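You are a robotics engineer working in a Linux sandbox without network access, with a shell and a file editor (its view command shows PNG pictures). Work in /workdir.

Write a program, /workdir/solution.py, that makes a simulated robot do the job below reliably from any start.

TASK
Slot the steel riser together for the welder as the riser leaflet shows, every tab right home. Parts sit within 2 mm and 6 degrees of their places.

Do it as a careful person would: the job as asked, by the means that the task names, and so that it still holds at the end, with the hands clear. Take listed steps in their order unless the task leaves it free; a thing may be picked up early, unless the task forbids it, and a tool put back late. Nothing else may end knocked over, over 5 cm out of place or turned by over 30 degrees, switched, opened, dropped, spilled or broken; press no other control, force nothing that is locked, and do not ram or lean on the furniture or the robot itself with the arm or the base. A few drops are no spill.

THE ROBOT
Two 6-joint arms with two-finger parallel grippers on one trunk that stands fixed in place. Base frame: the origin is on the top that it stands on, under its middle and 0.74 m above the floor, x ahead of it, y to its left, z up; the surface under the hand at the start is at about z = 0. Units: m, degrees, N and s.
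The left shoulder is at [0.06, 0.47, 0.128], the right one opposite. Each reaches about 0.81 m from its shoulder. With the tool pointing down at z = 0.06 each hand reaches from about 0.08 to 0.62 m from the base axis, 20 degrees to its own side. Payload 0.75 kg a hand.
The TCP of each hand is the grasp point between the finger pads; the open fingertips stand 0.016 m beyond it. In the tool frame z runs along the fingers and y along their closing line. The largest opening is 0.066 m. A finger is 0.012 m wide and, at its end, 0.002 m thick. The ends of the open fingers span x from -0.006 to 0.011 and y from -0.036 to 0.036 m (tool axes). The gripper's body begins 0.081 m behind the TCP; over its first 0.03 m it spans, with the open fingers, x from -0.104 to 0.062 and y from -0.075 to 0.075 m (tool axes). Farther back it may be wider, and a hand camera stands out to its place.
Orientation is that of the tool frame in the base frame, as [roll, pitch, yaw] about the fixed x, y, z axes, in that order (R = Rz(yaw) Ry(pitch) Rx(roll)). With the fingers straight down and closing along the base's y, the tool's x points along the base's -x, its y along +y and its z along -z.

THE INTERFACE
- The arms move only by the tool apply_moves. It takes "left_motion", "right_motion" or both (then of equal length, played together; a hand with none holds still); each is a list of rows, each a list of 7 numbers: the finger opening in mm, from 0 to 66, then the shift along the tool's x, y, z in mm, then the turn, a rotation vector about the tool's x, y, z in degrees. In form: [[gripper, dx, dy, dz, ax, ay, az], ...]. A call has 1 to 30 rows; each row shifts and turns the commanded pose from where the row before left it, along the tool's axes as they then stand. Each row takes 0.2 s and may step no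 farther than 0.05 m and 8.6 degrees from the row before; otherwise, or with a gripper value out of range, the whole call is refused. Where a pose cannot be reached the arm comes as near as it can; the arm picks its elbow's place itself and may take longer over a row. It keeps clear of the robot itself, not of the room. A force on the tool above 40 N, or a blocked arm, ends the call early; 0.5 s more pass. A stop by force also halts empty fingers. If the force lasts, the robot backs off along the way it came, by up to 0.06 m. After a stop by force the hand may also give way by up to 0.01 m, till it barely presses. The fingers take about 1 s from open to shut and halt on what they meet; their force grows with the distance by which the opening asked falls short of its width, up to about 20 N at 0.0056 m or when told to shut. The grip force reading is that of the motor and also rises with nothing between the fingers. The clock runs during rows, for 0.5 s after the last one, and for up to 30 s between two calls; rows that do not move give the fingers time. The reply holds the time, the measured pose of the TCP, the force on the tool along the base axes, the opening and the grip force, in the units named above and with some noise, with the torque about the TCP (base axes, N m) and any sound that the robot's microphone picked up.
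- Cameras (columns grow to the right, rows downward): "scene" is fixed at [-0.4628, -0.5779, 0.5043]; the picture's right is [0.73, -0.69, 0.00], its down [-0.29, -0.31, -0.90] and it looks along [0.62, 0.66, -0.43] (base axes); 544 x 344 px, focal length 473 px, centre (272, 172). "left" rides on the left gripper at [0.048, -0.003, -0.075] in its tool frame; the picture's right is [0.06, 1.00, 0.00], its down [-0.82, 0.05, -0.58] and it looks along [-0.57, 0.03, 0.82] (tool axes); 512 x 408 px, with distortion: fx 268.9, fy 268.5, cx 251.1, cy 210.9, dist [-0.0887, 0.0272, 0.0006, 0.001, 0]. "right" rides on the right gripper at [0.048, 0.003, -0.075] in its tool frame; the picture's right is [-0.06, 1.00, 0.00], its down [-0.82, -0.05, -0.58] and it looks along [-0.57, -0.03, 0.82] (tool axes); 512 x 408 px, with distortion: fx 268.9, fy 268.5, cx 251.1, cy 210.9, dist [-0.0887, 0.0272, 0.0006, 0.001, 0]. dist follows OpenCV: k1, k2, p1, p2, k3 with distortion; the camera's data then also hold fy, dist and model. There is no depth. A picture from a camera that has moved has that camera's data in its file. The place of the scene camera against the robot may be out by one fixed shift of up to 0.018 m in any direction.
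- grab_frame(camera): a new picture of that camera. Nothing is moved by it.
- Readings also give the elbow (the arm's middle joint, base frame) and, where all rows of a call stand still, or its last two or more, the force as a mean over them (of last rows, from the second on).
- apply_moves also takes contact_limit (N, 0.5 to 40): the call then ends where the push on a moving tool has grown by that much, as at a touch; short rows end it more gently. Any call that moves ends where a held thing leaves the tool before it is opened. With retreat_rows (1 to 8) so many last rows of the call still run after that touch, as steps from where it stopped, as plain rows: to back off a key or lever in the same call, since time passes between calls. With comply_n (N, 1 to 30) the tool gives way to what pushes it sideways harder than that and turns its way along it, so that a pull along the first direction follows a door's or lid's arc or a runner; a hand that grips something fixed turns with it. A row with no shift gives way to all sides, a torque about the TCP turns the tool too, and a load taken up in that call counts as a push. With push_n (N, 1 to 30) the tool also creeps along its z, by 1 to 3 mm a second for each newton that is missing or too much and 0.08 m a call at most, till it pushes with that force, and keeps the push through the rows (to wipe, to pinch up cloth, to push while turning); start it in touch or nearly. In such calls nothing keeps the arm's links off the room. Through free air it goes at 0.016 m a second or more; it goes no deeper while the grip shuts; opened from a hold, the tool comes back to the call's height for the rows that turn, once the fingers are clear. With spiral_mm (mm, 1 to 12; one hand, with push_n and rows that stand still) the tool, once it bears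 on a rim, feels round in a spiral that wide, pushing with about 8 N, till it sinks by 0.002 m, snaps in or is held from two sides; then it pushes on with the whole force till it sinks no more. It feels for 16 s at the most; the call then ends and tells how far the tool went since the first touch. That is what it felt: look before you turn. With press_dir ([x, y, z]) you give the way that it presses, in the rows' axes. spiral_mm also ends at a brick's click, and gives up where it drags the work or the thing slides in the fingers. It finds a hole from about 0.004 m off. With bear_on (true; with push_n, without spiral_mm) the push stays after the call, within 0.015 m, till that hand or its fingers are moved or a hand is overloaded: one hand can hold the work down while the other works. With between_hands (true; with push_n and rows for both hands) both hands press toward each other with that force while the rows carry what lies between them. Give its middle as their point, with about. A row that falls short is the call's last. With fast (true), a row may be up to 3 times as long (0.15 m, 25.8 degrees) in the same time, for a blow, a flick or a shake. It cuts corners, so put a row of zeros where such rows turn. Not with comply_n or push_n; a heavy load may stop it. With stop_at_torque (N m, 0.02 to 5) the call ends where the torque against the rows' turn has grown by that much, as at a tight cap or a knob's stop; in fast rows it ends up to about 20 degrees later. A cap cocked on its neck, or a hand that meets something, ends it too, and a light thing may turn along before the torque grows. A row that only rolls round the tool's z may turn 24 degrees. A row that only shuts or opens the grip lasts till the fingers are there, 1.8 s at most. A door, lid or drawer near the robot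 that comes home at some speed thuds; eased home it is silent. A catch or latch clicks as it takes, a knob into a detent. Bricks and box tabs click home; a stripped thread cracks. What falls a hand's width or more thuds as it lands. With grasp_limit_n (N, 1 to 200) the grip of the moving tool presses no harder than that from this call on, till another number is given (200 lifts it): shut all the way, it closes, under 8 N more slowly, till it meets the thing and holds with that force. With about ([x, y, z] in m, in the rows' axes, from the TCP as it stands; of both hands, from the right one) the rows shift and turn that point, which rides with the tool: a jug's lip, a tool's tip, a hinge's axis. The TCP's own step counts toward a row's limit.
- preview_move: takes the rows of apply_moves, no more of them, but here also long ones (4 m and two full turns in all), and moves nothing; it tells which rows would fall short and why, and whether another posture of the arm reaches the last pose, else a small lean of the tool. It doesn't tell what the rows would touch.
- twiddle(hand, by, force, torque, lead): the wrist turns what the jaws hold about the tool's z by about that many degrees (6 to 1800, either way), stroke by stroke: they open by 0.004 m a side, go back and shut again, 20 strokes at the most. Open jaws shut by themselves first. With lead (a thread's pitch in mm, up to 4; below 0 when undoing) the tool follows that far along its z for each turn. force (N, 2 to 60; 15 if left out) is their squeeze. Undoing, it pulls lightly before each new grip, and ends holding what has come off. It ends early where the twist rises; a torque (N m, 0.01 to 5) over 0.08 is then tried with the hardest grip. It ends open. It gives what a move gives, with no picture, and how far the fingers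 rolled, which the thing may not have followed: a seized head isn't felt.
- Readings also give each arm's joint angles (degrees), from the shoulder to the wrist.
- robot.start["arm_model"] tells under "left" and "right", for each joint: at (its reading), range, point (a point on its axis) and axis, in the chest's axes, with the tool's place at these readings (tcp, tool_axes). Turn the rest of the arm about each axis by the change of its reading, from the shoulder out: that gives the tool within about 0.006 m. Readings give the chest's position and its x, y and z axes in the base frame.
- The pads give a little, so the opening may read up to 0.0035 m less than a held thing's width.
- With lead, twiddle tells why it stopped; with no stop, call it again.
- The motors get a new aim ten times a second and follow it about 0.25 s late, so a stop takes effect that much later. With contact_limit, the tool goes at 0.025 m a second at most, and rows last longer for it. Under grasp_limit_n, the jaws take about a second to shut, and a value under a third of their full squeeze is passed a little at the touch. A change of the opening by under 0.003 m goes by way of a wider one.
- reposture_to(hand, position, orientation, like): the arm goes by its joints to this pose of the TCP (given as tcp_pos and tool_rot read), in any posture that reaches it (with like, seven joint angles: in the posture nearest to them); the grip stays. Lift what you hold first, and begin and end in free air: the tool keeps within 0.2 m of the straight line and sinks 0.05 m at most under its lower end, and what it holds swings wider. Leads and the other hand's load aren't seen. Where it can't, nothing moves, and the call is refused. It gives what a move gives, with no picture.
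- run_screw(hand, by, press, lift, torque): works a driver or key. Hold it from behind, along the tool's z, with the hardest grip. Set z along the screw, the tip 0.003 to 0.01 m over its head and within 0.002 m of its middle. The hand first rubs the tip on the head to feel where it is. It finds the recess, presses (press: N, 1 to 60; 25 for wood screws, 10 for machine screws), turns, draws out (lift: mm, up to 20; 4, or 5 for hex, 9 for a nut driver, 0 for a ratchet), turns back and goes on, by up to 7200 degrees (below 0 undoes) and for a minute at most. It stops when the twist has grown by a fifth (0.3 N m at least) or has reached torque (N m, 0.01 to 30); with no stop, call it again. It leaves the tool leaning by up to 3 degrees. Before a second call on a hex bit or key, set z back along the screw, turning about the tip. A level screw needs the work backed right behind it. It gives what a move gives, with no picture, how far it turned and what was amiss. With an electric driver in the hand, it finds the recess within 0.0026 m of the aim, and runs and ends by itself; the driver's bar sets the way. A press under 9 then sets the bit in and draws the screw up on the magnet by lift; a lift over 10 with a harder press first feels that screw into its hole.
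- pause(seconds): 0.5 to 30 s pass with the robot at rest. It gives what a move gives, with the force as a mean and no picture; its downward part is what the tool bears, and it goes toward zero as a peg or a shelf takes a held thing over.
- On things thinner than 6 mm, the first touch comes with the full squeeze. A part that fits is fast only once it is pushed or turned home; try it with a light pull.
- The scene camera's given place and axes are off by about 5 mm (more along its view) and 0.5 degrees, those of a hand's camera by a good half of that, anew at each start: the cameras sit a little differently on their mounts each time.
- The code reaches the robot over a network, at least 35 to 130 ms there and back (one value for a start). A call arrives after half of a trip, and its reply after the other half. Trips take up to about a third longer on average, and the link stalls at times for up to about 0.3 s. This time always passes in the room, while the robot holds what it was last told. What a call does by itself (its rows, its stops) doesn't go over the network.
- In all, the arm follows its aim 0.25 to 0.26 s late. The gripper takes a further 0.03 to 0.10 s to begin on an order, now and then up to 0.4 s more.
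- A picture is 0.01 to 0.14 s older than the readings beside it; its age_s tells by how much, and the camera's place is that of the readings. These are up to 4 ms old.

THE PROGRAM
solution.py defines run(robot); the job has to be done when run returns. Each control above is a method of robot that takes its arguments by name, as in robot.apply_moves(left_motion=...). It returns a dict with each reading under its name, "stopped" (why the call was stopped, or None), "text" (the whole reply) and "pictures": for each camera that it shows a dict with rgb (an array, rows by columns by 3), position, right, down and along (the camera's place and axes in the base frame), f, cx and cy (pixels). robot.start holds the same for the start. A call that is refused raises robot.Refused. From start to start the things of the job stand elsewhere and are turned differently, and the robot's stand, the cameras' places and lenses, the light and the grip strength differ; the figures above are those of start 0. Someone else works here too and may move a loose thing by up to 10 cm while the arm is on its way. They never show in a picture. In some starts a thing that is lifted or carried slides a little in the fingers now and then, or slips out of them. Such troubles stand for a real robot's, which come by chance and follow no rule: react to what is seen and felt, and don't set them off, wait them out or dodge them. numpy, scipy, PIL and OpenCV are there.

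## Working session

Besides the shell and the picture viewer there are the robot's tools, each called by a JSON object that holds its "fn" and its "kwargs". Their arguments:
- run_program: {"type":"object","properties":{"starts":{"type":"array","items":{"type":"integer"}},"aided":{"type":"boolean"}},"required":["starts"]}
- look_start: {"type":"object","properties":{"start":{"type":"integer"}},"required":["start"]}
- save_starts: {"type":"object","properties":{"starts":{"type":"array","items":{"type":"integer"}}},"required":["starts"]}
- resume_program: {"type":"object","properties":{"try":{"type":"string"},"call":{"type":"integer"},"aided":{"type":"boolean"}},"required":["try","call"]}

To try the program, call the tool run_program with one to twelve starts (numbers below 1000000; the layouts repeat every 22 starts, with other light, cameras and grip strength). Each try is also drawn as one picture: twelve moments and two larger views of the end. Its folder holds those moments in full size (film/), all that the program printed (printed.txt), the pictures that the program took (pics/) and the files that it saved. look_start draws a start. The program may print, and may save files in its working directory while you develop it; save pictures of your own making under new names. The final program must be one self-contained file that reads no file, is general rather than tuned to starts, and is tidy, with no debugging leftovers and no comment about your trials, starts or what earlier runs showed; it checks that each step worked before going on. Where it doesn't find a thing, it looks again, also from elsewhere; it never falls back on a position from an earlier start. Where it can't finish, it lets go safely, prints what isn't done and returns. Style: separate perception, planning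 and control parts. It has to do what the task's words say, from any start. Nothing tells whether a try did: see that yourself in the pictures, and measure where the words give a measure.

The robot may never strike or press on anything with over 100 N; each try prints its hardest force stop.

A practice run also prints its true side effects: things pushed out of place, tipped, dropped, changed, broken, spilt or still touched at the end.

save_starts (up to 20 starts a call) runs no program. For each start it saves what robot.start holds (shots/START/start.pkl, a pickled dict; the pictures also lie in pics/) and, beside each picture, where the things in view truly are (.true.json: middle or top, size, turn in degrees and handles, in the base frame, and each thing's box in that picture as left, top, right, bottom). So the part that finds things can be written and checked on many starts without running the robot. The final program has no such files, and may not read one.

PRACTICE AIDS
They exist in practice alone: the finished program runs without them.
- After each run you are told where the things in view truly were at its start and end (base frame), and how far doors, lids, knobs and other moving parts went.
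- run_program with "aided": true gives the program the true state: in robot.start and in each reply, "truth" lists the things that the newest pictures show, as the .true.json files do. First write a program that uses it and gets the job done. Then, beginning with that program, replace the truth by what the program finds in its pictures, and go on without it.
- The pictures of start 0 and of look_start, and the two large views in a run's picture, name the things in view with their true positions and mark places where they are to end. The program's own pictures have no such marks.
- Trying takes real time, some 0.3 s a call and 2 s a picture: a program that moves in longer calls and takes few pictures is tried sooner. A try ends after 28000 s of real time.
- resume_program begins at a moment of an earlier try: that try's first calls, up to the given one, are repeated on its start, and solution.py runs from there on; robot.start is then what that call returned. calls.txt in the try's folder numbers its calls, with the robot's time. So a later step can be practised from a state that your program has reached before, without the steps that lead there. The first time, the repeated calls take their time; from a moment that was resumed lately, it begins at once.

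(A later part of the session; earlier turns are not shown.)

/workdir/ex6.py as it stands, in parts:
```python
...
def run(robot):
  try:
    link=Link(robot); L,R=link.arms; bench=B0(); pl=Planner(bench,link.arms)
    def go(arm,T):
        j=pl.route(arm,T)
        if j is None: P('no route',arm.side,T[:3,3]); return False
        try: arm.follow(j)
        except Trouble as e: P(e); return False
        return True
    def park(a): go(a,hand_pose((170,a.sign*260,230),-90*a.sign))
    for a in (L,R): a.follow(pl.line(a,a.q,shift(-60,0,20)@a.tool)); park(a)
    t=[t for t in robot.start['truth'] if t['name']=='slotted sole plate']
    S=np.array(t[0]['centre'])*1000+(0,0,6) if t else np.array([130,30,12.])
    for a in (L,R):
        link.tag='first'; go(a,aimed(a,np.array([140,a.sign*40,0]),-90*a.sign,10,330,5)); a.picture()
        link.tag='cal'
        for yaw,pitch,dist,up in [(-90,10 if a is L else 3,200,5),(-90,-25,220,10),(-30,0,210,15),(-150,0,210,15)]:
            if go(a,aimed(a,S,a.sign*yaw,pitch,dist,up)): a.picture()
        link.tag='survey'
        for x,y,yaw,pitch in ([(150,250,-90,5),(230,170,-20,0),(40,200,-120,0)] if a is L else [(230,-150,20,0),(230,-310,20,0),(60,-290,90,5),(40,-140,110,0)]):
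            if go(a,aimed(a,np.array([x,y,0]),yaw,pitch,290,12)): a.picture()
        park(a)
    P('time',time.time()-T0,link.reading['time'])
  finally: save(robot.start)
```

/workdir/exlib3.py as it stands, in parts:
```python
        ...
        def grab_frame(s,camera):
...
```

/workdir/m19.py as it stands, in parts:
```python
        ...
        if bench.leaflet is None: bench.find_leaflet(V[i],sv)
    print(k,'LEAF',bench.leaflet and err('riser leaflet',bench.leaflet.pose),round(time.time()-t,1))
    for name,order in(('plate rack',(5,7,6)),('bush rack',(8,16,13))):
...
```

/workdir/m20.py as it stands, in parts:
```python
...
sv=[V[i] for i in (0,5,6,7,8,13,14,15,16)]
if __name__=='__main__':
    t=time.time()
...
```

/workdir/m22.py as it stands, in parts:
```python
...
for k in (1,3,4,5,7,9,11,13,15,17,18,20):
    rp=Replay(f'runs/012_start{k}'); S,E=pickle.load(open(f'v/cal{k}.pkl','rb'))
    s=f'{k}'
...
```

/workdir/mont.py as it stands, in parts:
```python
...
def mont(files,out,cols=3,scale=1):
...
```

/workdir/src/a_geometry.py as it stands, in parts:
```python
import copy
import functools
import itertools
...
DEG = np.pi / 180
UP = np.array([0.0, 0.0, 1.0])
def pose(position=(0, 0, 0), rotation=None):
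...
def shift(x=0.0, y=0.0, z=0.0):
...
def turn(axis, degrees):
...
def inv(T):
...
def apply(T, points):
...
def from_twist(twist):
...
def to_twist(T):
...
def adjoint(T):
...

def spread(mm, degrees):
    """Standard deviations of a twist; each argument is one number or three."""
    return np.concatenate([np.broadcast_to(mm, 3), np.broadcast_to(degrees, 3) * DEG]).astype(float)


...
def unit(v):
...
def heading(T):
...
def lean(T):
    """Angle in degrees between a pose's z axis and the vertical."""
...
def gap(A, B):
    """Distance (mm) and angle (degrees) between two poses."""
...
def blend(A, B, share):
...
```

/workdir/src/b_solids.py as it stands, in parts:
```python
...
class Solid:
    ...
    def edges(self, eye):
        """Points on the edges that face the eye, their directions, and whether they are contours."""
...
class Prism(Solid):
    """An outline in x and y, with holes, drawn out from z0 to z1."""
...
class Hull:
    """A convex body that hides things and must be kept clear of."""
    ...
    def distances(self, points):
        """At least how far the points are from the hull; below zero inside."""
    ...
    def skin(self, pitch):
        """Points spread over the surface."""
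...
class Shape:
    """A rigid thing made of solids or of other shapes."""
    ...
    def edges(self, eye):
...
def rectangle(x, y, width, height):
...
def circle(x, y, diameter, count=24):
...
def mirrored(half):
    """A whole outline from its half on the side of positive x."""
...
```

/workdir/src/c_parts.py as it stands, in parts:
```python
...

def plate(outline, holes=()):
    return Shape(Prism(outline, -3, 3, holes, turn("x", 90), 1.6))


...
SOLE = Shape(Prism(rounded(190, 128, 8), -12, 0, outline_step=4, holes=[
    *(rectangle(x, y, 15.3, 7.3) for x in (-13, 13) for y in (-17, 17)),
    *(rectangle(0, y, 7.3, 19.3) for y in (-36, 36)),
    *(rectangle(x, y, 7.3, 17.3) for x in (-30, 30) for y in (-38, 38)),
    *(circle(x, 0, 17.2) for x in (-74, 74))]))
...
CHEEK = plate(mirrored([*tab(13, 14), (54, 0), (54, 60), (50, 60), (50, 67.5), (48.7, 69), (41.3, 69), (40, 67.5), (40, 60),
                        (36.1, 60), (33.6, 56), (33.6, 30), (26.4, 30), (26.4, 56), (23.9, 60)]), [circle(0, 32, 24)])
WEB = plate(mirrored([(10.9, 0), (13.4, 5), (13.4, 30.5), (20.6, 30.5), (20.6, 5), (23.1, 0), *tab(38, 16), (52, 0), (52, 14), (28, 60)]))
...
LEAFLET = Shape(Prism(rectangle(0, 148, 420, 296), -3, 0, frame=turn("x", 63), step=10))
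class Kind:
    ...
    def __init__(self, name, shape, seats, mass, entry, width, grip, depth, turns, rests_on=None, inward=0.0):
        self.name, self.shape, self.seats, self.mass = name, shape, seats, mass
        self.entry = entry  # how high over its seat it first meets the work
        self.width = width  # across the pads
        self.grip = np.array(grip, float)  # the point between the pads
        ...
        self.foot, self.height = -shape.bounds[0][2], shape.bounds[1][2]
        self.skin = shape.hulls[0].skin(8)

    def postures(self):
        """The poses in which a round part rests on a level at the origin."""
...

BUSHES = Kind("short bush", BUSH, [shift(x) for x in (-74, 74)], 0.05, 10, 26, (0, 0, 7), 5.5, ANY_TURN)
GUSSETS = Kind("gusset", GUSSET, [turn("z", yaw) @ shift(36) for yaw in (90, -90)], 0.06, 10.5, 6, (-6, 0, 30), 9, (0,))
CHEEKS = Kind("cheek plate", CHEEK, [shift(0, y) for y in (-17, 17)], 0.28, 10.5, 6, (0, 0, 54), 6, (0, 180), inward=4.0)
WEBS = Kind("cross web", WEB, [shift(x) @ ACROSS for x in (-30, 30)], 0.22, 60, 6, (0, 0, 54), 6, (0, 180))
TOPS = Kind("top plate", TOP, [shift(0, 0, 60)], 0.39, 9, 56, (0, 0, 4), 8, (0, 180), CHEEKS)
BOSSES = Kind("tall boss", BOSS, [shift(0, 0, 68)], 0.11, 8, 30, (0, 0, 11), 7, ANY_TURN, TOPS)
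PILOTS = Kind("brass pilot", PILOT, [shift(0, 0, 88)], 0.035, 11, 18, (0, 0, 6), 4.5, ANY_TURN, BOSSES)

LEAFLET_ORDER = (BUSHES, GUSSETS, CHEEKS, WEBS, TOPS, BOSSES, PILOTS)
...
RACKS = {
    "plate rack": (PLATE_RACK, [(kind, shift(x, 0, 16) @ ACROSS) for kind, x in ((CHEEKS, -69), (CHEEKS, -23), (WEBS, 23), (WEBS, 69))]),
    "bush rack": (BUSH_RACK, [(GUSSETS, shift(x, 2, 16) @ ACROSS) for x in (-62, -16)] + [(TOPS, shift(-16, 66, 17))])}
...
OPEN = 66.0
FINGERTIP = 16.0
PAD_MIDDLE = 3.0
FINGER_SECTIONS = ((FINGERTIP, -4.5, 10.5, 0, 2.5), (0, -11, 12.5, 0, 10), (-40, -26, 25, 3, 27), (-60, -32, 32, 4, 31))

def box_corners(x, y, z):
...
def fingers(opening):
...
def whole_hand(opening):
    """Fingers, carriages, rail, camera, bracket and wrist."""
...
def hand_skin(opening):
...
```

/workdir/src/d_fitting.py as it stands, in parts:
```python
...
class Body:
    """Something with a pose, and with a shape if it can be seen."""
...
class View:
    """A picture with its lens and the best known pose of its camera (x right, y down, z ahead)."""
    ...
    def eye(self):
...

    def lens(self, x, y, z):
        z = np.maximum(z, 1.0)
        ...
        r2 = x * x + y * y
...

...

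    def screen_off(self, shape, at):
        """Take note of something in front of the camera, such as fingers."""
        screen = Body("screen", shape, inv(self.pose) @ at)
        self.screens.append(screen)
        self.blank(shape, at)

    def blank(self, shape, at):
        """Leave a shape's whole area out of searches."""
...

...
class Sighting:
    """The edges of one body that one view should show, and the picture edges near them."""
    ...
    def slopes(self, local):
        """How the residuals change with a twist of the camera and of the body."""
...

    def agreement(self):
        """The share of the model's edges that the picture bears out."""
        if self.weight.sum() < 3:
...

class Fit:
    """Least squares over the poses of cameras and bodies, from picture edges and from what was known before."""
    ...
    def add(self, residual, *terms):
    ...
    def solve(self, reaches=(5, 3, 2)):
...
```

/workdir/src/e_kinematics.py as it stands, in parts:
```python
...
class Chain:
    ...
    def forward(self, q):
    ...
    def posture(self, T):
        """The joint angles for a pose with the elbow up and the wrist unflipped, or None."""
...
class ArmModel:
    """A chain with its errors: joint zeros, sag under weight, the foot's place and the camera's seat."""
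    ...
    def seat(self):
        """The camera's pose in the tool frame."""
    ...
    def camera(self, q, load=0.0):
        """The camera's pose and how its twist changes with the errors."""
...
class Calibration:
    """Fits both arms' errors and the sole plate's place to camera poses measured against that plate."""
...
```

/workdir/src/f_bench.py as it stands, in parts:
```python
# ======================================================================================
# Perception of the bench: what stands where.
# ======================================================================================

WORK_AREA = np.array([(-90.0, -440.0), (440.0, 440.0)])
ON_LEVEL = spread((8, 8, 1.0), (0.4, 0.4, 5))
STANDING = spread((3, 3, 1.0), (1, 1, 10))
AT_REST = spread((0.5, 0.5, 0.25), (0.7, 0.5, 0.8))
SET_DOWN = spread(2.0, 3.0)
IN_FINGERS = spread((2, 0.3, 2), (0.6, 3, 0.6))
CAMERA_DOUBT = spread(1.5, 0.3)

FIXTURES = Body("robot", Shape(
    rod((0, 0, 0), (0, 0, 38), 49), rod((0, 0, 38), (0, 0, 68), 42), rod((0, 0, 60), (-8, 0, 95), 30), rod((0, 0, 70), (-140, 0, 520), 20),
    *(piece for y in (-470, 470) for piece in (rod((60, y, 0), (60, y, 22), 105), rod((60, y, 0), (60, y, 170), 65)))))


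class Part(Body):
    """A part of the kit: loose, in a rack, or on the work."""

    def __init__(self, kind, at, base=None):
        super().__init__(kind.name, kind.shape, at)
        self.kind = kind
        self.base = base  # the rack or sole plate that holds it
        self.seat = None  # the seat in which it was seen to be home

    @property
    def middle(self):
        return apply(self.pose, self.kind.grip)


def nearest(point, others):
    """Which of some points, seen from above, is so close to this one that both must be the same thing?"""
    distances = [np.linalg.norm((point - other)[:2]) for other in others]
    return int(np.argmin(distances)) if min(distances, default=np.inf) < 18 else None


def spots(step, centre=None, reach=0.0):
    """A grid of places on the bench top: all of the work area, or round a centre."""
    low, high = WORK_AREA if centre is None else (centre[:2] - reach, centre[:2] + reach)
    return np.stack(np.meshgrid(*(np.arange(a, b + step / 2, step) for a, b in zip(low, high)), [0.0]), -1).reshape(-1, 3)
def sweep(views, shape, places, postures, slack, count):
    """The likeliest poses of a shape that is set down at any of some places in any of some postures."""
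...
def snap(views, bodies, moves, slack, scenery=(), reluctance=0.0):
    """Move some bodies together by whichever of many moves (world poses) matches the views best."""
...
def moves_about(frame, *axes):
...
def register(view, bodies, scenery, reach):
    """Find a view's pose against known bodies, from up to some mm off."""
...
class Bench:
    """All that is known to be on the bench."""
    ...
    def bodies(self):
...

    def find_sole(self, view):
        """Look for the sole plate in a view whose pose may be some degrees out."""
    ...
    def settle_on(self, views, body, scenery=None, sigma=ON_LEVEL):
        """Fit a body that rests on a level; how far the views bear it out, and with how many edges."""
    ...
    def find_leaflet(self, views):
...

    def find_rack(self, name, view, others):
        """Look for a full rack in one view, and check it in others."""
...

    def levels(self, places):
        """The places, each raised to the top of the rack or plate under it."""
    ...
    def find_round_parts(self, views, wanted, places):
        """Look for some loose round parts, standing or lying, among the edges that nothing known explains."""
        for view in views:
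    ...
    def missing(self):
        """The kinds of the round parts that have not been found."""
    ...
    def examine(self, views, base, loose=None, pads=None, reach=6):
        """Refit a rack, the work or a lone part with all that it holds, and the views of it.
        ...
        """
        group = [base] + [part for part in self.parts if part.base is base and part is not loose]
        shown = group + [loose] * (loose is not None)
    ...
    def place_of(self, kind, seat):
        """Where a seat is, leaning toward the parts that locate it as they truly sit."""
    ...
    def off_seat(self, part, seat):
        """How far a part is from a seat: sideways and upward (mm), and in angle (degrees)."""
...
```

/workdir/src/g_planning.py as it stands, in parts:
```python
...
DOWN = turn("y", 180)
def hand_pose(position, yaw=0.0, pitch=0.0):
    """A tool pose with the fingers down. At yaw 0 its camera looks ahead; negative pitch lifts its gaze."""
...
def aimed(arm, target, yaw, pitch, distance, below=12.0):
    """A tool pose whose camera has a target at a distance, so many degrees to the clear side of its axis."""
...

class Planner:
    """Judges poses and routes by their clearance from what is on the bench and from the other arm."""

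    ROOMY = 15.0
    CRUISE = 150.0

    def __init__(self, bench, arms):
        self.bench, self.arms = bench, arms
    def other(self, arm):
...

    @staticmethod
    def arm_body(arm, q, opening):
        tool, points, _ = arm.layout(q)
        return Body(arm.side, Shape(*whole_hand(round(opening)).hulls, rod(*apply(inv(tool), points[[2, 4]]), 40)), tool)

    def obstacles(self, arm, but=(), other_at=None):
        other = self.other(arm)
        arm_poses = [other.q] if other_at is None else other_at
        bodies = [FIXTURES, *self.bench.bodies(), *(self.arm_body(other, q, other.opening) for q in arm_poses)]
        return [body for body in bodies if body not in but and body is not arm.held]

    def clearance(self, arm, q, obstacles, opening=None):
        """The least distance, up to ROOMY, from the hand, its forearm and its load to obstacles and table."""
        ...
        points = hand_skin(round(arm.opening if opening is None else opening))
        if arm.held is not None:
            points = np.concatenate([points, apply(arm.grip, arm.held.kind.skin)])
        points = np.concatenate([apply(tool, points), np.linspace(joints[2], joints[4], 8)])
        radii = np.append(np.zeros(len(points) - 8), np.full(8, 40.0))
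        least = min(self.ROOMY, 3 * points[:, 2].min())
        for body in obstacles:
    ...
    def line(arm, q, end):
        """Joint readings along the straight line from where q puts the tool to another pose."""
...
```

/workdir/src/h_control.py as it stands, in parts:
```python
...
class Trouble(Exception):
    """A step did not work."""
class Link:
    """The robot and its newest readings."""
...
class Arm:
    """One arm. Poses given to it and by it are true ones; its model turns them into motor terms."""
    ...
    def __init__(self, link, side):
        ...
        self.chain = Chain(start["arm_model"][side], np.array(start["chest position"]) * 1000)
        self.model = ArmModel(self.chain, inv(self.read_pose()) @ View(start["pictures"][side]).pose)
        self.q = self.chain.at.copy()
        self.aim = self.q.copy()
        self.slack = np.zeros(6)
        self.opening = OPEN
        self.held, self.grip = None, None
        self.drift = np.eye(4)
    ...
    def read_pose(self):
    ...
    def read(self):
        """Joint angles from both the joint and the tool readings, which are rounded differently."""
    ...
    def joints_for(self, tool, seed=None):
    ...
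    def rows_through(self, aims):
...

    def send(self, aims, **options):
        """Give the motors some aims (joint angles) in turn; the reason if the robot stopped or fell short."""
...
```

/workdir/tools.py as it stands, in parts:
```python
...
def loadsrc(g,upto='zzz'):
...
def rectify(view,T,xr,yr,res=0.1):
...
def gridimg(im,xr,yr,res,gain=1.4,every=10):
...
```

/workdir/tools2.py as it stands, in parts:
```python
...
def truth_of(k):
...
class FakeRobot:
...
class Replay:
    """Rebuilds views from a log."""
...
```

```bash
cd /workdir && python3 - <<'E'
p='src/c_parts.py'; s=open(p).read()
s=s.replace('0.05, 10, 26, (0, 0, 7), 5.5,','0.05, 10, 26, (0, 0, 9), 7.3,').replace('0.11, 8, 30, (0, 0, 11), 7,','0.11, 8, 30, (0, 0, 13), 9,').replace('0.035, 11, 18, (0, 0, 6), 4.5,','0.035, 11, 18, (0, 0, 7.5), 5.8,')
s=s.replace('PAD_MIDDLE = 3.0\n','PAD_MIDDLE = 2.5\nPAD_HALF_WIDTH = 6.0\n').replace('((FINGERTIP, -4.5, 10.5, 0, 2.5), (0, -11, 12.5, 0, 10)','((FINGERTIP, -3.5, 8.5, 0, 2.5), (0, -11, 13, 0, 10)')
open(p,'w').write(s)

p='src/d_fitting.py'; s=open(p).read()
s=s.replace('''    def lens(self, x, y, z):''','''    def imagined(self, at):
        """The same camera in another pose, with nothing in front of it."""
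        view = copy.copy(self)
        view.pose, view.screens = at, []
        return view

    def lens(self, x, y, z):''')
a=s.index('    def screen_off('); b=s.index('    def blank(')
s=s[:a]+'''    def screen_off(self, shape, at):
        """Take note of something in front of the camera, such as fingers."""
        self.screens.append(Body("screen", shape, inv(self.pose) @ at))

'''+s[b:]
a=s.index('    def agreement(self):\n        """The share of the model'); b=s.index('class Fit:')
s=s[:a]+'''    def foreseen_doubt(self):
        """The covariance of the body's twist if the picture showed all of these edges."""
        slope = self.slopes(apply(inv(self.view.pose) @ self.body.pose, self.points))[1]
        slope *= (np.sqrt(self.weight) / np.hypot(Fit.EDGE_NOISE, self.blurred))[:, None]
        return np.linalg.inv(slope.T @ slope + np.diag(spread(3, 3) ** -2))


'''+s[b:]
open(p,'w').write(s)

p='src/f_bench.py'; s=open(p).read()
a=s.index('    def find_rack('); b=s.index('    def levels(')
s=s[:a]+'''    def locate(self, base, view, views, places, yaws):
        """Look in one view for a rack or the work, with all that it holds, and check it in all views."""
        group, best = self.group(base), (0.56, None)
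        loaded = Shape(*(Shape(body.shape, frame=inv(base.pose) @ body.pose) for body in group))
        scenery = [body for body in self.bodies() if body not in group]
        for at in sweep([view], loaded, places, [shift(0, 0, base.pose[2, 3]) @ turn("z", yaw) for yaw in yaws], 7, 3):
            body = Body(base.name, loaded, at)
            snap([view], [body], moves_about(at, (9, 3), (9, 3), 0, 0, 0, (6, 1.5)), 3)
            if self.settle_on([view], body, scenery)[0] > 0.45:
                share, count = self.settle_on(views, body, scenery)
                if share > best[0] and count > 400:
                    best = share, body.pose @ inv(base.pose)
        for body in group if best[1] is not None else ():
            body.pose = best[1] @ body.pose
        return best[1] is not None

    def find_rack(self, name, views):
        shape, contents = RACKS[name]
        rack, known = Body(name, shape), self.parts
        self.parts = known + [Part(kind, place, rack) for kind, place in contents]
        if any(self.locate(rack, view, views, spots(10), range(0, 360, 8)) for view in views):
            self.racks[name] = rack
        else:
            self.parts = known

'''+s[b:]
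s=s.replace('''    def find_sole(self, view):''','''    def group(self, base):
        return [base] + [part for part in self.parts if part.base is base]

    def find_sole(self, view):''')
s=s.replace("group = [base] + [part for part in self.parts if part.base is base and part is not loose]","group = [body for body in self.group(base) if body is not loose]")
open(p,'w').write(s)

p='src/g_planning.py'; s=open(p).read()
s=s.replace('''class Planner:''','''def grasps(kind):
    """Tool poses in a part's frame with the hand's tilt, least tilted first. The fingers end equally low in all."""
    spins = (0,) if len(kind.turns) > 1 else (0, 180)
    for tilt, spin in itertools.product((0, -20, 20, -48, 48, -60, 60) if kind.round else (0,), spins):
        depth = (kind.depth - PAD_HALF_WIDTH * np.sin(abs(tilt) * DEG)) / np.cos(tilt * DEG)
        yield pose(kind.grip) @ turn("z", spin) @ turn("y", tilt) @ DOWN @ shift(-PAD_MIDDLE, 0, depth - FINGERTIP), tilt


def openings(kind):
    """How wide the fingers open to take a part, and to let go of it."""
    return min(kind.width + 18, OPEN), min(kind.width + (12 if kind.width > 10 else 8), OPEN)


@dataclasses.dataclass
class Transfer:
    """How one part gets to one seat."""

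    price: float
    arm: object
    part: Part
    seat: np.ndarray
    grasp: np.ndarray  # the tool in the part's frame
    spin: float  # the turn about its axis with which the part is reckoned to lie
    turn: float  # the turn about its axis with which it goes into the seat


class Planner:''')
s=s.replace('''    ROOMY = 15.0
    CRUISE = 150.0
''','''    CRUISE = 150.0
    LOOK_BACK = 65.0
''')
s=s.replace('''self.arm_body(other, q, other.opening)''','''self.arm_body(other, q, other.gape)''')
a=s.index('    def clearance('); b=s.index('        if arm.held is not None:\n            points = np.conc')
s=s[:a]+'''    @staticmethod
    def clearance(arm, q, obstacles, opening=None, enough=15.0):
        """The least distance, up to what is enough, from the hand, its forearm and its load to obstacles and table."""
        tool, joints, _ = arm.layout(q)
        points = hand_skin(round(arm.gape if opening is None else opening))
'''+s[b:]
s=s.replace("least = min(self.ROOMY, 3 * points[:, 2].min())","least = min(enough, 3 * points[:, 2].min())")
s=s.rstrip('\n')+'''

    def stances(self, arm, kind, at, grasp, opening, obstacles):
        """The turns with which the hand can be on a part in some pose: price, turn and joint readings of each."""
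        found = []
        for yaw in kind.turns:
            tool = at @ turn("z", yaw) @ grasp
            q = arm.joints_for(tool) if tool[2, 2] < -0.45 and abs(tool[2, 1]) < 0.13 else None
            away = [] if q is None else [arm.joints_for(far, q) for far in (tool @ shift(0, 0, -self.LOOK_BACK), shift(0, 0, 45) @ tool)]
            if q is None or any(one is None for one in away):
                continue
            room = [self.clearance(arm, one, obstacles, opening, 10) for one in (q, *away)]
            if room[0] > 0.5 and min(room[1:]) > 4:
                stretch = np.linalg.norm(np.subtract(*arm.layout(q)[1][[1, 4]]))
                near_limit = np.maximum(12 - np.minimum(q - arm.chain.limits[:, 0], arm.chain.limits[:, 1] - q) / DEG, 0).sum()
                found.append((30 - sum(room) + max(stretch - 480, 0) / 25 + near_limit / 3 + abs(q[5]) / DEG / 60, yaw, q))
        return found

    def transfer(self, part, seat):
        """The easiest way to bring a part to a seat with one grasp, or None."""
        kind, best = part.kind, None
        for (grasp, tilt), arm in itertools.product(grasps(kind), self.arms):
            if best is not None and best.price < abs(tilt) / 2:
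                break
            obstacles = self.obstacles(arm, [part], [])
            picks = self.stances(arm, kind, part.pose, grasp, openings(kind)[0], obstacles)
            places = self.stances(arm, kind, self.bench.place_of(kind, seat), grasp, openings(kind)[1], obstacles) if picks else []
            for (first, spin, start), (second, yaw, end) in itertools.product(picks, places):
                price = first + second + abs(tilt) / 4 + abs(end[5] - start[5]) / DEG / 90
                if best is None or price < best.price:
                    best = Transfer(price, arm, part, seat, grasp, spin, yaw)
        return best

    def next_transfer(self, kind):
        """The first transfer of the best pairing of a kind's spare parts with its empty seats, or None."""
        parts = [part for part in self.bench.parts if part.kind is kind and part.seat is None]
        seats = [seat for seat in kind.seats if not any(part.seat is seat for part in self.bench.parts)]
        table = [[self.transfer(part, seat) for seat in seats] for part in parts]
        prices = np.array([[1e3 if plan is None else plan.price for plan in row] for row in table]).reshape(len(parts), len(seats))
        plans = [table[i][j] for i, j in zip(*linear_sum_assignment(prices))]
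        return min(filter(None, plans), key=lambda plan: plan.price, default=None)

    def hover_height(self, arm, tool):
        """How far above a pose the hand with its load is clear of everything."""
        obstacles, reached = self.obstacles(arm, other_at=[]), 0
        for height in range(20, 120, 5):
            q = arm.joints_for(shift(0, 0, height) @ tool)
            reached = reached if q is None else height
            if q is not None and self.clearance(arm, q, obstacles) > 11:
                break
        return reached

    def posts(self, plan, margin):
        """Poses from which the other hand can watch a part go in, keeping a margin from the first; best first."""
        arm, watcher, kind = plan.arm, self.other(plan.arm), plan.part.kind
        seated = self.bench.place_of(kind, plan.seat) @ turn("z", plan.turn)
        part = Part(kind, shift(0, 0, min(kind.entry, 11) + 3) @ seated)
        tool = part.pose @ plan.grasp
        stations = [arm.joints_for(shift(0, 0, height) @ seated @ plan.grasp) for height in (0, 45, 90)]
        hands = [self.arm_body(arm, q, openings(kind)[0]) for q in stations if q is not None]
        things = self.obstacles(watcher, [plan.part], [])
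        feet = adjoint_points(box_corners(*np.transpose(kind.shape.bounds))[::2])

        def knowledge(eye, at, screens):
            view = eye.lens.imagined(at @ eye.model.seat)
            for screen in screens:
                view.screen_off(*screen)
            sole = adjoint(inv(part.pose) @ self.bench.sole.pose)
            of_part, of_sole = (Sighting(view, body, [*things, part]).foreseen_doubt() for body in (part, self.bench.sole))
            return np.linalg.inv(of_part + sole @ of_sole @ sole.T)

        own, found = knowledge(arm, tool, [(fingers(kind.width), tool)]), []
        for yaw, pitch, distance in itertools.product(range(0, 360, 15), (-12, -28, -44), (185, 225, 270)):
            post = aimed(watcher, apply(part.pose, (0, 0, kind.height / 4)), yaw, pitch, distance, 9)
            q = watcher.joints_for(post)
            if q is not None and self.clearance(watcher, q, hands, OPEN, margin) >= margin and self.clearance(watcher, q, things, OPEN, 18) >= 18:
                doubt = np.linalg.inv(own + knowledge(watcher, post, [(fingers(OPEN), post), (whole_hand(kind.width), tool)]))
                found.append((np.einsum("nij,jk,nik", feet, doubt, feet), post))
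        return [post for _, post in sorted(found, key=lambda pair: pair[0])]


'''
open(p,'w').write(s)

p='src/a_geometry.py'; s=open(p).read()
s=s.replace("import functools","import dataclasses\nimport functools")
s=s.replace('''def spread(mm, degrees):''','''def adjoint_points(points):
    """For each of some points of a body, how it moves with the body's twist."""
    return np.array([adjoint(pose(-point))[:3] for point in points])


def spread(mm, degrees):''')
open(p,'w').write(s)

p='src/h_control.py'; s=open(p).read()
s=s.replace('''        self.model = ArmModel(self.chain, inv(self.read_pose()) @ View(start["pictures"][side]).pose)
''','''        self.lens = View(start["pictures"][side])
        self.model = ArmModel(self.chain, inv(self.read_pose()) @ self.lens.pose)
''')
s=s.replace('''        self.slack = np.zeros(6)
        self.opening = OPEN
''','''        self.slack, self.stuck = np.zeros(6), np.zeros(6)
        self.opening = OPEN
''')
s=s.replace('''    @property
    def load(self):''','''    @property
    def gape(self):
        return self.opening if self.held is None else self.held.kind.width

    @property
    def bias(self):
        """How far the middle of each joint's dead band lies from its reading."""
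        return self.aim - self.q - self.slack

    @property
    def load(self):''')
a=s.index('    def send(')
s=s[:a]+'''    def send(self, aims):
        """Give the motors some aims (joint angles) in turn."""
        rows, before = self.rows_through(aims), self.q
        for first in range(0, len(rows), 30):
            reply = self.link.take(self.link.robot.apply_moves(**{f"{self.side}_motion": rows[first:first + 30]}))
            if reply["stopped"] or "out of reach" in reply["text"]:
                self.aim, self.slack = self.q.copy(), np.zeros(6)
                raise Trouble(f"the {self.side} arm was stopped ({reply['stopped'] or 'out of reach'})")
        moved, asked = self.q - before, aims[-1] - self.aim
        self.aim = aims[-1]
        self.slack = np.clip(self.slack + asked - moved, -self.DEAD_BAND, self.DEAD_BAND)
        sliding = (np.abs(moved) > 0.1 * DEG) & (moved * asked > 0)
        self.slack[sliding] = (np.sign(moved) * self.DEAD_BAND)[sliding]

    def follow(self, joints):
        """Go along some joint readings, with each joint's aim leading it by its dead band."""
        aims, slack, bias = [], self.slack, np.clip(self.bias, -1.5 * DEG, 1.5 * DEG)
        for last, q in zip([self.q, *joints], joints):
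            slack = np.where(np.abs(q - last) > 2 * self.FINE, np.sign(q - last) * self.DEAD_BAND, slack)
            aims.append(q + bias + slack)
        self.send(aims)
        self.slack, self.stuck = slack, np.zeros(6)

    def nudge(self, tool):
        """One small step toward a pose. A joint that stays stuck is led a little farther each time."""
        goal = self.joints_for(tool, self.q)
        if goal is None:
            raise Trouble(f"the {self.side} arm cannot reach far enough")
        error, before = goal - self.q, self.q
        way = np.sign(error) * (np.abs(error) > self.FINE)
        lead = way * self.DEAD_BAND * (1 + 0.3 * (self.stuck * way > 0))
        aim = self.aim + 0.9 * error + np.where(way != 0, lead - self.slack, 0)
        # The motors ignore an aim that is very near the last one, so go by way of one inside the shoulder's dead band.
        detour = aim - np.eye(6)[1] * (1 if (aim - self.q - self.bias)[1] > 0 else -1) * 0.45 * DEG
        small = gap(self.chain.forward(aim), self.chain.forward(self.aim))[0] < 2
        self.send([detour, aim] if small else [aim])
        self.stuck = way * (np.abs(self.q - before) < np.maximum(0.25 * np.abs(error), 0.02 * DEG))

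    def miss(self, tool):
        """How far (mm) the fingers and what they hold are from a pose at the worst."""
        distance, angle = gap(self.tool, tool)
        return distance + 50 * angle * DEG

    def creep(self, tool, step, tolerance=None):
        """Go straight to a pose in steps, correcting by the readings."""
        start = self.tool
        count = int(np.ceil(self.miss(tool) / step))
        for k in range(count):
            self.nudge(blend(start, tool, (k + 1) / count))
        for _ in range(5 if tolerance else 0):
            if self.miss(tool) > tolerance:
                self.nudge(tool)

    def press(self, depth, step=4.0, overreach=7.0):
        """Sink by some mm without steering, until the hand lags behind by the overreach."""
        start, q, sunk = self.tool, self.q, 0.0
        while sunk < depth + overreach:
            sunk = min(sunk + step, depth + overreach)
            lower = self.joints_for(shift(0, 0, -sunk) @ start, q)
            if lower is None:
                raise Trouble(f"the {self.side} arm cannot reach far enough")
            self.send([self.aim + lower - q])
            q = lower
            if sunk - (start[2, 3] - self.tool[2, 3]) > overreach - 1:
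                break

    def relax(self, bias):
        """Stop pressing, given the bias that the joints had in free air."""
        self.send([self.q + bias])
        self.slack = np.clip(self.aim - self.q - bias, -self.DEAD_BAND, self.DEAD_BAND)

    def set_fingers(self, opening):
        self.opening = opening
        self.send([self.aim] * 2)

    def take(self, part, grasp):
        """Shut the fingers on a part, which the pads then centre and square up."""
        tool = self.tool
        self.set_fingers(0.0)
        if not -4 < self.width - part.kind.width < 2:
            self.set_fingers(openings(part.kind)[0])
            raise Trouble(f"the fingers did not shut on the {part.name}")
        pads = pose(apply(inv(grasp), part.kind.grip))
        off = to_twist(inv(tool @ pads) @ part.pose @ grasp @ pads) * (1, 0, 1, 0, 1, 0)
        self.held, self.grip, part.base = part, pads @ from_twist(off) @ inv(grasp @ pads), None

    def picture(self):
        """A view from the hand's camera, with the fingers of both hands screened off."""
        view = View(self.link.robot.grab_frame(camera=self.side)["pictures"][self.side])
        view.pose = self.tool @ self.model.seat
        for arm in self.link.arms:
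            shape = (fingers if arm is self else whole_hand)(round(max(arm.width, 0)))
            view.screen_off(shape, arm.tool)
            view.blank(shape, arm.tool)
        return view

    def seen_from(self, view):
        """Take a fitted view from the hand's camera as the truth about the hand, and about what it holds."""
        self.drift = view.pose @ inv(self.model.camera(self.q, self.load)[0])
        if self.held is not None:
            self.grip = inv(self.tool) @ self.held.pose


'''
open(p,'w').write(s)

open('src/i_job.py','w').write('''# ======================================================================================
# Control: the job.
# ======================================================================================

# Looks at the sole plate (yaw toward the middle, pitch, distance, degrees off the axis) that calibrate an arm.
CALIBRATION_LOOKS = ((90, 5, 200, 5), (90, -25, 220, 10), (30, 0, 210, 15), (150, 0, 210, 15))
# Looks over each arm's half of the bench (x, distance from the middle, yaw toward the middle, pitch).
SURVEY_LOOKS = ((150, 250, 90, 5), (230, 160, 20, 0), (230, 310, 20, 0), (60, 290, 90, 5), (40, 160, 110, 0))


class NotThere(Trouble):
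    """A thing is not where it was."""

    def __init__(self, body):
        super().__init__(f"the {body.name} is not where it was")
        self.body = body


class Job:
    def __init__(self, robot):
        self.link = Link(robot)
        self.arms = self.link.arms
        self.bench = Bench()
        self.planner = Planner(self.bench, self.arms)

    # Getting about

    def reach(self, arm, goal):
        """Go to a pose if there is a way."""
        arm.drift = np.eye(4)
        route = self.planner.route(arm, goal)
        if route is not None:
            arm.follow(route)
        return route is not None

    def park(self, arm):
        return self.reach(arm, hand_pose((170, arm.sign * 260, 230), -90 * arm.sign))

    def go(self, arm, goal):
        """Go to a pose, with the other arm making way if need be."""
        if not (self.reach(arm, goal) or self.park(self.planner.other(arm)) and self.reach(arm, goal)):
            raise Trouble(f"the {arm.side} hand has no way to its goal")

    def slide(self, arm, goal):
        """Go straight to a pose nearby."""
        joints = self.planner.line(arm, arm.q, goal)
        if joints is None:
            raise Trouble(f"the {arm.side} arm cannot reach far enough")
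        arm.follow(joints)

    # Finding things

    def survey(self):
        """Calibrate both arms on the sole plate, and find everything on the bench."""
        for arm in self.arms:
            self.slide(arm, shift(-60, 0, 20) @ arm.tool)
            self.park(arm)
        calibration, shots = None, []
        for arm in self.arms:
            self.go(arm, aimed(arm, np.array([140, arm.sign * 40, 0]), -90 * arm.sign, 10, 330, 5))
            view = arm.picture()
            if self.bench.sole is None and not self.bench.find_sole(view):
                raise Trouble("the sole plate was not found")
            calibration = calibration or Calibration([one.model for one in self.arms], self.bench.sole)
            self.calibrate(calibration, arm, view)
            shots.append((arm, arm.q, view))
            for yaw, pitch, distance, below in CALIBRATION_LOOKS:
                if self.reach(arm, aimed(arm, self.bench.sole.pose[:3, 3], -yaw * arm.sign, pitch, distance, below)):
                    self.calibrate(calibration, arm, arm.picture())
            for x, y, yaw, pitch in SURVEY_LOOKS:
                if self.reach(arm, aimed(arm, np.array([x, y * arm.sign, 0]), -yaw * arm.sign, pitch, 290)):
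                    shots.append((arm, arm.q, arm.picture()))
                    self.calibrate(calibration, arm, shots[-1][2])
            self.park(arm)
        for arm, q, view in shots:
            view.pose = arm.model.camera(q)[0]
        views = [view for _, _, view in shots]
        self.bench.find_rack("plate rack", views[1:] + views[:1])
        self.bench.find_rack("bush rack", views[::-1])
        self.bench.find_leaflet(views)
        self.bench.find_round_parts(views, self.bench.missing(), spots(3))

    def calibrate(self, calibration, arm, view):
        earlier = sum(record[0] is arm.model for record in calibration.records)
        fit = register(view, [self.bench.sole], [], (75, 24, 15, 9)[min(earlier, 3)])
        share, count = fit.agreement()
        if share > 0.45 and count > 100:
            calibration.add(arm.model, arm.q, 0.0, view.pose, fit.doubt(view))
            calibration.solve()

    def look(self, arms, base, loose=None):
        """Measure a rack, the work or a lone part, and the hands against it."""
        views = [arm.picture() for arm in arms]
        pads = None
        if arms[0].held is not None:
            pads = pose(loose.kind.grip, arms[0].grip[:3, :3].T)
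        fit = self.bench.examine(views, base, loose, pads)
        for arm, view in zip(arms, views):
            arm.seen_from(view)
        return fit

    # Moving parts

    def pick(self, plan):
        arm, part = plan.arm, plan.part
        part.pose = part.pose @ turn("z", plan.spin)
        arm.opening = OPEN if part.base is None else openings(part.kind)[0]
        self.go(arm, part.pose @ plan.grasp @ shift(0, 0, -Planner.LOOK_BACK))
        for back in (part.kind.height - part.kind.grip[2] + part.kind.depth + 8, 0):
            if self.look([arm], part.base or part).agreement(body=part)[0] < 0.3:
                raise NotThere(part.base or part)
            arm.opening = openings(part.kind)[0]
            arm.creep(part.pose @ plan.grasp @ shift(0, 0, -back), 12 if back else 6, 2 if back else 1)
        arm.take(part, plan.grasp)
        arm.creep(shift(0, 0, 15) @ arm.tool, 5)
        self.slide(arm, shift(0, 0, self.planner.hover_height(arm, arm.tool)) @ arm.tool)

    def over_seat(self, plan, height, inward=0.0):
        """The tool pose that holds the part at some height over its seat."""
        at = self.bench.place_of(plan.part.kind, plan.seat)
        aside = inward * unit(self.bench.sole.pose[:3, 3] - at[:3, 3]) if inward else 0
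        return pose(height * UP + aside) @ at @ turn("z", plan.turn) @ inv(plan.arm.grip)

    def insert(self, plan, eyes):
        """Bring the held part down into its seat; tells whether it went home."""
        arm, part, kind = plan.arm, plan.part, plan.part.kind
        arm.creep(self.over_seat(plan, kind.entry + 11, kind.inward), 8)
        self.look(eyes, self.bench.sole, part)
        arm.creep(self.over_seat(plan, kind.entry + 3), 2.8)
        self.look(eyes, self.bench.sole, part)
        arm.creep(self.over_seat(plan, kind.entry - 1.5), 2.3)
        bias = arm.bias
        arm.press(self.bench.off_seat(part, plan.seat)[1])
        arm.relax(bias)
        self.look(eyes, self.bench.sole, part)
        return self.bench.off_seat(part, plan.seat)[1] < 1.5

    def place(self, plan):
        arm, part, kind = plan.arm, plan.part, plan.part.kind
        eyes = [arm, self.planner.other(arm)]
        arm.drift = np.eye(4)
        self.go(arm, self.over_seat(plan, self.planner.hover_height(arm, self.over_seat(plan, 0, kind.inward)), kind.inward))
        self.look(eyes, self.bench.sole, part)
        for _ in range(3):
            if self.insert(plan, eyes):
                break
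        else:
            raise Trouble(f"the {part.name} does not go home")
        arm.held, part.base = None, self.bench.sole
        arm.set_fingers(openings(kind)[1])
        arm.creep(arm.tool @ shift(0, 0, -18), 6)
        self.slide(arm, arm.tool @ shift(0, 0, -30))
        self.look(eyes, self.bench.sole, part)
        aside, above, angle = self.bench.off_seat(part, plan.seat)
        if above > 1.3 or angle > 4:
            raise Trouble(f"the {part.name} is not home")
        part.seat = plan.seat

    def fit_one(self, kind):
        plan = self.planner.next_transfer(kind)
        if plan is None:
            raise Trouble(f"no {kind.name} can be brought to its seat")
        watcher = self.planner.other(plan.arm)
        self.pick(plan)
        watcher.opening = OPEN
        if not any(self.reach(watcher, post) for post in self.planner.posts(plan, 30)[:8]):
            raise Trouble("the other hand finds no place to watch from")
        self.place(plan)

    def run(self):
        self.survey()
        for kind in LEAFLET_ORDER:
            for _ in kind.seats:
                self.fit_one(kind)
        for arm in self.arms:
            self.park(arm)


def run(robot):
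    Job(robot).run()
''')
E
cat > dry.py <<'E'
"""Planning only: true layouts, perfect arms, no pictures."""
from tools2 import *
loadsrc(globals())
import time,json,traceback
NAMES={'short bush':BUSHES,'tall boss':BOSSES,'brass pilot':PILOTS}
def layout(k):
    T=[]
    for kk in (k,k+22):
        if os.path.exists(f'shots/{kk}'): T+=truth_of(kk)
    if os.path.exists(f'runs/012_start{k}'):
        rp=Replay(f'runs/012_start{k}'); T+=[t for l in rp.pics for t in (l['truth'] or [])]
    out=[]
    for t in T:
        if not any(o['name']==t['name'] and np.linalg.norm(np.subtract(o['centre'],t['centre']))<0.02 for o in out): out.append(t)
    return out
def send(self,aims):
    self.rows=getattr(self,'rows',0)+len(self.rows_through(aims))+2.5
    self.aim=aims[-1]; self.q=self.aim.copy()
    if self.held is not None: self.held.pose=self.tool@self.grip
Arm.send=send; Arm.DEAD_BAND=np.zeros(6)
Arm.width=property(lambda s:s._w); 
def press(self,d): self.send([self.joints_for(shift(0,0,-d)@self.tool,self.q)])
Arm.press=press; Arm.relax=lambda s,b:None
class F:
    def agreement(s,**k): return 1,500
Job.look=lambda *a,**k:F()
def build(k):
    job=Job(FakeRobot(k)); b=job.bench; L=layout(k)
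    at=lambda t,z:pose((t['centre'][0]*1000,t['centre'][1]*1000,z))@turn('z',t['yaw'])
    for t in L:
        if t['name']=='slotted sole plate': b.sole=Body('sole plate',SOLE,at(t,12))
        if t['name']=='riser leaflet': b.leaflet=Body('leaflet',LEAFLET,at(t,0)@shift(0,-94,0))
        if t['name'] in RACKS:
            r=b.racks[t['name']]=Body(t['name'],RACKS[t['name']][0],at(t,0)); b.parts+=[Part(kd,r.pose@p,r) for kd,p in RACKS[t['name']][1]]
        if t['name'] in NAMES:
            kd=NAMES[t['name']]; b.parts.append(Part(kd,at(t,t['foot_top_z'][0]*1000)@kd.postures()['lying' if t['tilt']>45 else 'standing'][0]))
    if b.sole is None: b.sole=Body('sole plate',SOLE,shift(130,50,12)@turn('z',-90))
    if b.leaflet is None: b.leaflet=Body('leaflet',LEAFLET,shift(290,60,0)@turn('z',-90))
    for a in job.arms: a.q=a.aim=a.joints_for(hand_pose((170,a.sign*260,230),-90*a.sign))
    return job
if __name__=='__main__':
  for k in map(int,sys.argv[1:]):
    job=build(k); t=time.time(); s=f'{k}:'
    nt=Planner.next_transfer; po=Planner.posts
    def spy(self,kind):
        global s
        p=nt(self,kind)
        if p:
            p.arm._w=kind.width; T=self.bench.place_of(kind,p.seat)@turn('z',p.turn)@p.grasp@DOWN
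            s+=f" {kind.name.split()[-1][:4]}{p.arm.side[0].upper()}{heading(T):.0f}/{lean(T):.0f}${p.price:.0f}"
        return p
    def spy2(self,plan,m):
        global s
        r=po(self,plan,m); s+=f"[{len(r)}:{heading(r[0]@DOWN):.0f}/{lean(r[0]@DOWN):.0f}]" if r else '[none]'; return r
    Planner.next_transfer=spy; Planner.posts=spy2
    for kind in LEAFLET_ORDER:
        for _ in kind.seats:
            try: job.fit_one(kind)
            except Trouble as e:
                s+=f' !{e}! '
                free=[x for x in kind.seats if not any(p.seat is x for p in job.bench.parts)][0]
                c=[p for p in job.bench.parts if p.kind is kind and p.seat is None] or [Part(kind,np.eye(4))]
                c.sort(key=lambda p:not any(a.held is p for a in job.arms))
                if c[0] not in job.bench.parts: job.bench.parts.append(c[0])
                for a in job.arms: a.held=None; a.opening=OPEN; a.q=a.aim=a.joints_for(hand_pose((170,a.sign*260,230),-90*a.sign))
                c[0].seat=free; c[0].base=job.bench.sole; c[0].pose=job.bench.sole.pose@free
    Planner.next_transfer=nt; Planner.posts=po
    print(s,f'cpu {time.time()-t:.0f} sim {sum(a.rows for a in job.arms)*0.2:.0f}',flush=True)
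E
(python3 dry.py 0 1 > v/r1.txt 2>&1 & python3 dry.py 7 20 > v/r2.txt 2>&1; wait); cat v/r1.txt v/r2.txt
```

```text
0: bushR75/0$8[6:-105/44] bushR90/20$16[11:-45/44] gussR0/0$5[5:-30/44] gussR0/0$7[8:-45/44] platL-90/0$11[5:60/44] platL-90/0$19[6:135/44] !no cross web can be brought to its seat!  !no cross web can be brought to its seat!  platR90/0$7[10:-90/44] bossR75/0$10[9:-105/44] piloR90/0$12[13:-135/44] cpu 20 sim 283
1: bushR75/0$9[6:-105/44] bushR75/20$16[6:-15/44] gussR0/0$5[4:-30/44] gussR0/0$7[9:-45/44] platL-90/0$9[5:60/44] platL-90/0$9[5:60/44] !no cross web can be brought to its seat!  !no cross web can be brought to its seat!  platR90/0$7[9:-90/44] bossR75/0$10[8:-105/44] piloL-90/0$9[6:60/44] cpu 17 sim 283
7: bushR75/0$8[5:-105/44] bushR90/20$16[8:-45/44] gussR0/0$5[3:-30/44] gussR0/0$7[7:-45/44] platL-90/0$9[5:120/44] platL-90/0$10[4:60/44] !no cross web can be brought to its seat!  !no cross web can be brought to its seat!  platR90/0$7[7:-90/44] !no tall boss can be brought to its seat!  piloR-60/20$18[28:-45/44] cpu 16 sim 252
20: bushR75/0$8[6:-105/44] bushR75/20$16[10:-165/44] gussR0/0$5[6:-30/44] gussR0/0$7[8:-45/44] platL-90/0$10[5:120/44] platL-90/0$10[5:120/44] !no cross web can be brought to its seat!  !no cross web can be brought to its seat!  platR90/0$7[11:180/44] bossR75/0$10[10:-105/44] piloR-90/60$32[76:180/28] cpu 19 sim 298
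```

```bash
cd /workdir && python3 - <<'E'
p='src/c_parts.py'; s=open(p).read()
s=s.replace('''def plate(outline, holes=()):
    return Shape(Prism(outline, -3, 3, holes, turn("x", 90), 1.6))
''','''def plate(outline, holes=(), pieces=()):
    """A flat part; convex pieces may stand for it where clearance is reckoned."""
    prism = Prism(outline, -3, 3, holes, turn("x", 90), 1.6)
    prism.hulls = [Hull([(x, y, z) for x, z in piece for y in (-3, 3)]) for piece in pieces] or prism.hulls
    return Shape(prism)
''')
s=s.replace('''(23.9, 60)]), [circle(0, 32, 24)])''','''(23.9, 60)]), [circle(0, 32, 24)],
              [mirrored([(20, -10.5), (54, 0), (54, 60)]), rectangle(-45, 64.5, 10, 9), rectangle(45, 64.5, 10, 9)])''')
s=s.replace("self.skin = shape.hulls[0].skin(8)","self.skin = np.concatenate([hull.skin(8) for hull in shape.hulls])")
open(p,'w').write(s)
E
cat > m23.py <<'E'
from dry import *
job=build(7); pl=job.planner; part=[p for p in job.bench.parts if p.kind is BOSSES][0]; print(part.pose)
S,=BOSSES.seats; arm=job.arms[1]; ob=pl.obstacles(arm,[part],[])
for g,tilt in grasps(BOSSES):
    for yaw in (0,180):
        tool=part.pose@turn('z',yaw)@g
        if tool[2,2]<-0.45:
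            q=arm.joints_for(tool); qq=arm.chain.posture(tool)
            print(tilt,yaw,None if qq is None else (qq/DEG).round(),q is not None and [round(pl.clearance(arm,q,[o],48),1) for o in ob if pl.clearance(arm,q,[o],48)<10][:4], len(pl.stances(arm,BOSSES,job.bench.place_of(BOSSES,S),g,42,ob)))
print(arm.chain.limits/DEG)
E
python3 m23.py; python3 dry.py 0 11
```

```text
[[  -0.   -0.   -1.  182.]
 [   0.   -1.    0. -296.]
 [  -1.    0.    0.    8.]
 [   0.    0.    0.    1.]]
-48 0 [101.  -3. 157. -56.  52. -33.] [np.float64(-3.2), np.float64(-3.2), np.float64(-3.2), np.float64(-3.2)] 9
48 180 [ 99.  -4. 157. -56.  52. 145.] [np.float64(-3.2), np.float64(-3.2), np.float64(-3.2), np.float64(-3.2)] 6
-60 0 [ 89. -11. 156. -46.  44. -55.] [np.float64(-4.8), np.float64(-4.8), np.float64(-4.8), np.float64(-4.8)] 6
60 180 [ 88. -11. 156. -46.  44. 124.] [np.float64(-4.8), np.float64(-4.8), np.float64(-4.8), np.float64(-4.8)] 5
[[-175.  175.]
 [-104.   70.]
 [   2.  178.]
 [-175.  175.]
 [-105.  126.]
 [-175.  175.]]
0: bushR75/0$8[6:-105/44] bushR90/20$16[10:-150/44] gussR0/0$5[5:-30/44] gussR0/0$7[8:-45/44] platL-90/0$11[5:60/44] platL-90/0$19[6:135/44] !no cross web can be brought to its seat!  !no cross web can be brought to its seat!  platR90/0$7[10:-90/44] bossR75/0$9[9:-105/44] piloR90/0$12[13:-135/44] cpu 19 sim 282
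11: bushR75/0$8[5:-105/44] bushR90/20$16[8:-45/44] gussR0/0$5[5:-30/44] gussR0/0$7[8:-45/44] platL-90/0$9[5:60/44] platL-90/0$9[6:135/44] !no cross web can be brought to its seat!  !no cross web can be brought to its seat!  platR90/0$7[8:-90/44] bossR-90/60$33[68:-90/44] piloR90/0$13[13:-60/44] cpu 24 sim 291
```

```bash
cd /workdir && sed -i "s/at(t,t\['foot_top_z'\]\[0\]\*1000)/at(t,max(t['foot_top_z'][0]*1000,0)*(t['tilt']<45))/" dry.py && cat > m23.py <<'E'
from dry import *
job=build(0); pl=job.planner; b=job.bench
for kind in (GUSSETS,CHEEKS):
    for p,s in zip([p for p in b.parts if p.kind is kind],kind.seats): p.pose=b.sole.pose@s
part=[p for p in job.bench.parts if p.kind is WEBS][0]
arm=job.arms[0]; ob=pl.obstacles(arm,[part],[])
for g,tilt in grasps(WEBS):
  for at,o in ((part.pose,24),(b.sole.pose@WEBS.seats[0],14),(b.sole.pose@WEBS.seats[1],14)):
    for yaw in (0,180):
        tool=at@turn('z',yaw)@g
        q=arm.joints_for(tool); qq=arm.chain.posture(tool)
        print(yaw,None if qq is None else (qq/DEG).round(),q is not None and [(x.name,round(pl.clearance(arm,q,[x],o),1)) for x in ob if pl.clearance(arm,q,[x],o)<10][:4])
E
python3 m23.py
```

```text
0 [ 70. -16. 136.   0.  59.  90.] []
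180 [ 71. -16. 136.  -0.  59. -89.] []
0 [ 79.  13. 103.   0.  64.  79.] [('cheek plate', np.float64(1.9)), ('cheek plate', np.float64(-0.9))]
180 [  80.   13.  103.   -0.   64. -100.] [('cheek plate', np.float64(-0.9)), ('cheek plate', np.float64(1.9))]
0 [81. 23. 87.  0. 70. 81.] [('cheek plate', np.float64(1.9)), ('cheek plate', np.float64(-0.9))]
180 [ 81.  23.  87.  -0.  70. -99.] [('cheek plate', np.float64(-0.9)), ('cheek plate', np.float64(1.9))]
```

```bash
cd /workdir && cat >> m23.py <<'E'
tool=b.sole.pose@WEBS.seats[0]@g; pts=apply(tool,hand_skin(14))
for c in [p for p in b.parts if p.kind is CHEEKS]:
    for h in c.shape.hulls:
        loc=apply(inv(c.pose),pts); d=h.distances(loc); print(d.min(),loc[d.argmin()],hand_skin(14)[d.argmin()])
print(FINGER_SECTIONS)
E
python3 m23.py | tail -7
```

```text
3.90625 [-37.62   6.91  61.38] [12.59  7.62  2.62]
1.875000000000007 [-38.12   4.39  69.38] [15.11  8.12 -5.38]
36.0 [  4.   -5.5 104. ] [ 25. -34. -40.]
2.375 [-42.62  -5.38  60.  ] [-9.12 12.62  4.  ]
-0.9285714285714164 [-42.9   -2.07  67.81] [-12.43  12.9   -3.81]
36.0 [  4.   11.5 104. ] [-26. -34. -40.]
((16.0, -3.5, 8.5, 0, 2.5), (0, -11, 13, 0, 10), (-40, -26, 25, 3, 27), (-60, -32, 32, 4, 31))
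```

```bash
cd /workdir && python3 - <<'E'
from tools2 import *
for r in ('010_start0','011_start0','009_start0'):
    D=pickle.load(open(f'runs/{r}/log.pkl','rb')); D=D['pics'] if isinstance(D,dict) else D
    for i,l in enumerate(D):
        o='left' if l['side']=='right' else 'right'
        if 'tools' in l:
            e=apply(inv(l['tools'][o]),l['pose'][:3,3]); c=apply(inv(l['pose']),l['tools'][o][:3,3])
            if c[2]>0 and np.abs(c[:2]).max()<0.7*c[2] and c[2]<240: print(r,i,l['tag'],e.round(),round(l['widths'][o]))
E
```

```text
011_start0 14 cheek_show [   8. -138.   -3.] 6
011_start0 15 cheek_show [   8. -138.   -3.] 6
011_start0 20 web_show [   6. -140.   -7.] 6
011_start0 21 web_show [   5. -139.   -7.] 6
011_start0 26 gusset_show [  7. 135. -18.] 5
011_start0 27 gusset_show [  7. 134. -17.] 5
011_start0 32 top_show [  7. 138. -37.] 56
011_start0 33 top_show [  7. 137. -37.] 56
011_start0 34 top_show [-116.    0.   62.] 56
011_start0 39 bush_show [  5. 143. -37.] 25
011_start0 40 bush_show [  5. 143. -37.] 25
011_start0 41 bush_show [-108.    3.   68.] 25
011_start0 46 boss_show [  5. 141. -36.] 29
011_start0 47 boss_show [  5. 141. -35.] 29
011_start0 48 boss_show [-109.   -0.   67.] 29
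011_start0 53 pilot_show [  7. 143. -35.] 16
011_start0 54 pilot_show [  7. 143. -34.] 16
011_start0 55 pilot_show [-107.   -1.   69.] 16
```

```bash
cd /workdir && python3 - <<'E'
from tools2 import *
D=pickle.load(open('runs/011_start0/log.pkl','rb')); D=D['pics'] if isinstance(D,dict) else D
ims=[]
for i in (14,20,26):
    l=D[i]; o='left' if l['side']=='right' else 'right'; v=View(l['pic']); v.pose=l['pose']
    sg=np.sign(apply(inv(l['tools'][o]),l['pose'][:3,3])[1])
    T=l['tools'][o]@pose((0,sg*9,0),np.array([[1,0,0],[0,0,-1],[0,1,0]]))
    ims.append(gridimg(rectify(v,T,(-30,30),(-45,30),0.15),(-30,30),(-45,30),0.15,2.6,5))
mont(ims,'v/a.png',3,1)
E
```

```text
(no output)
```

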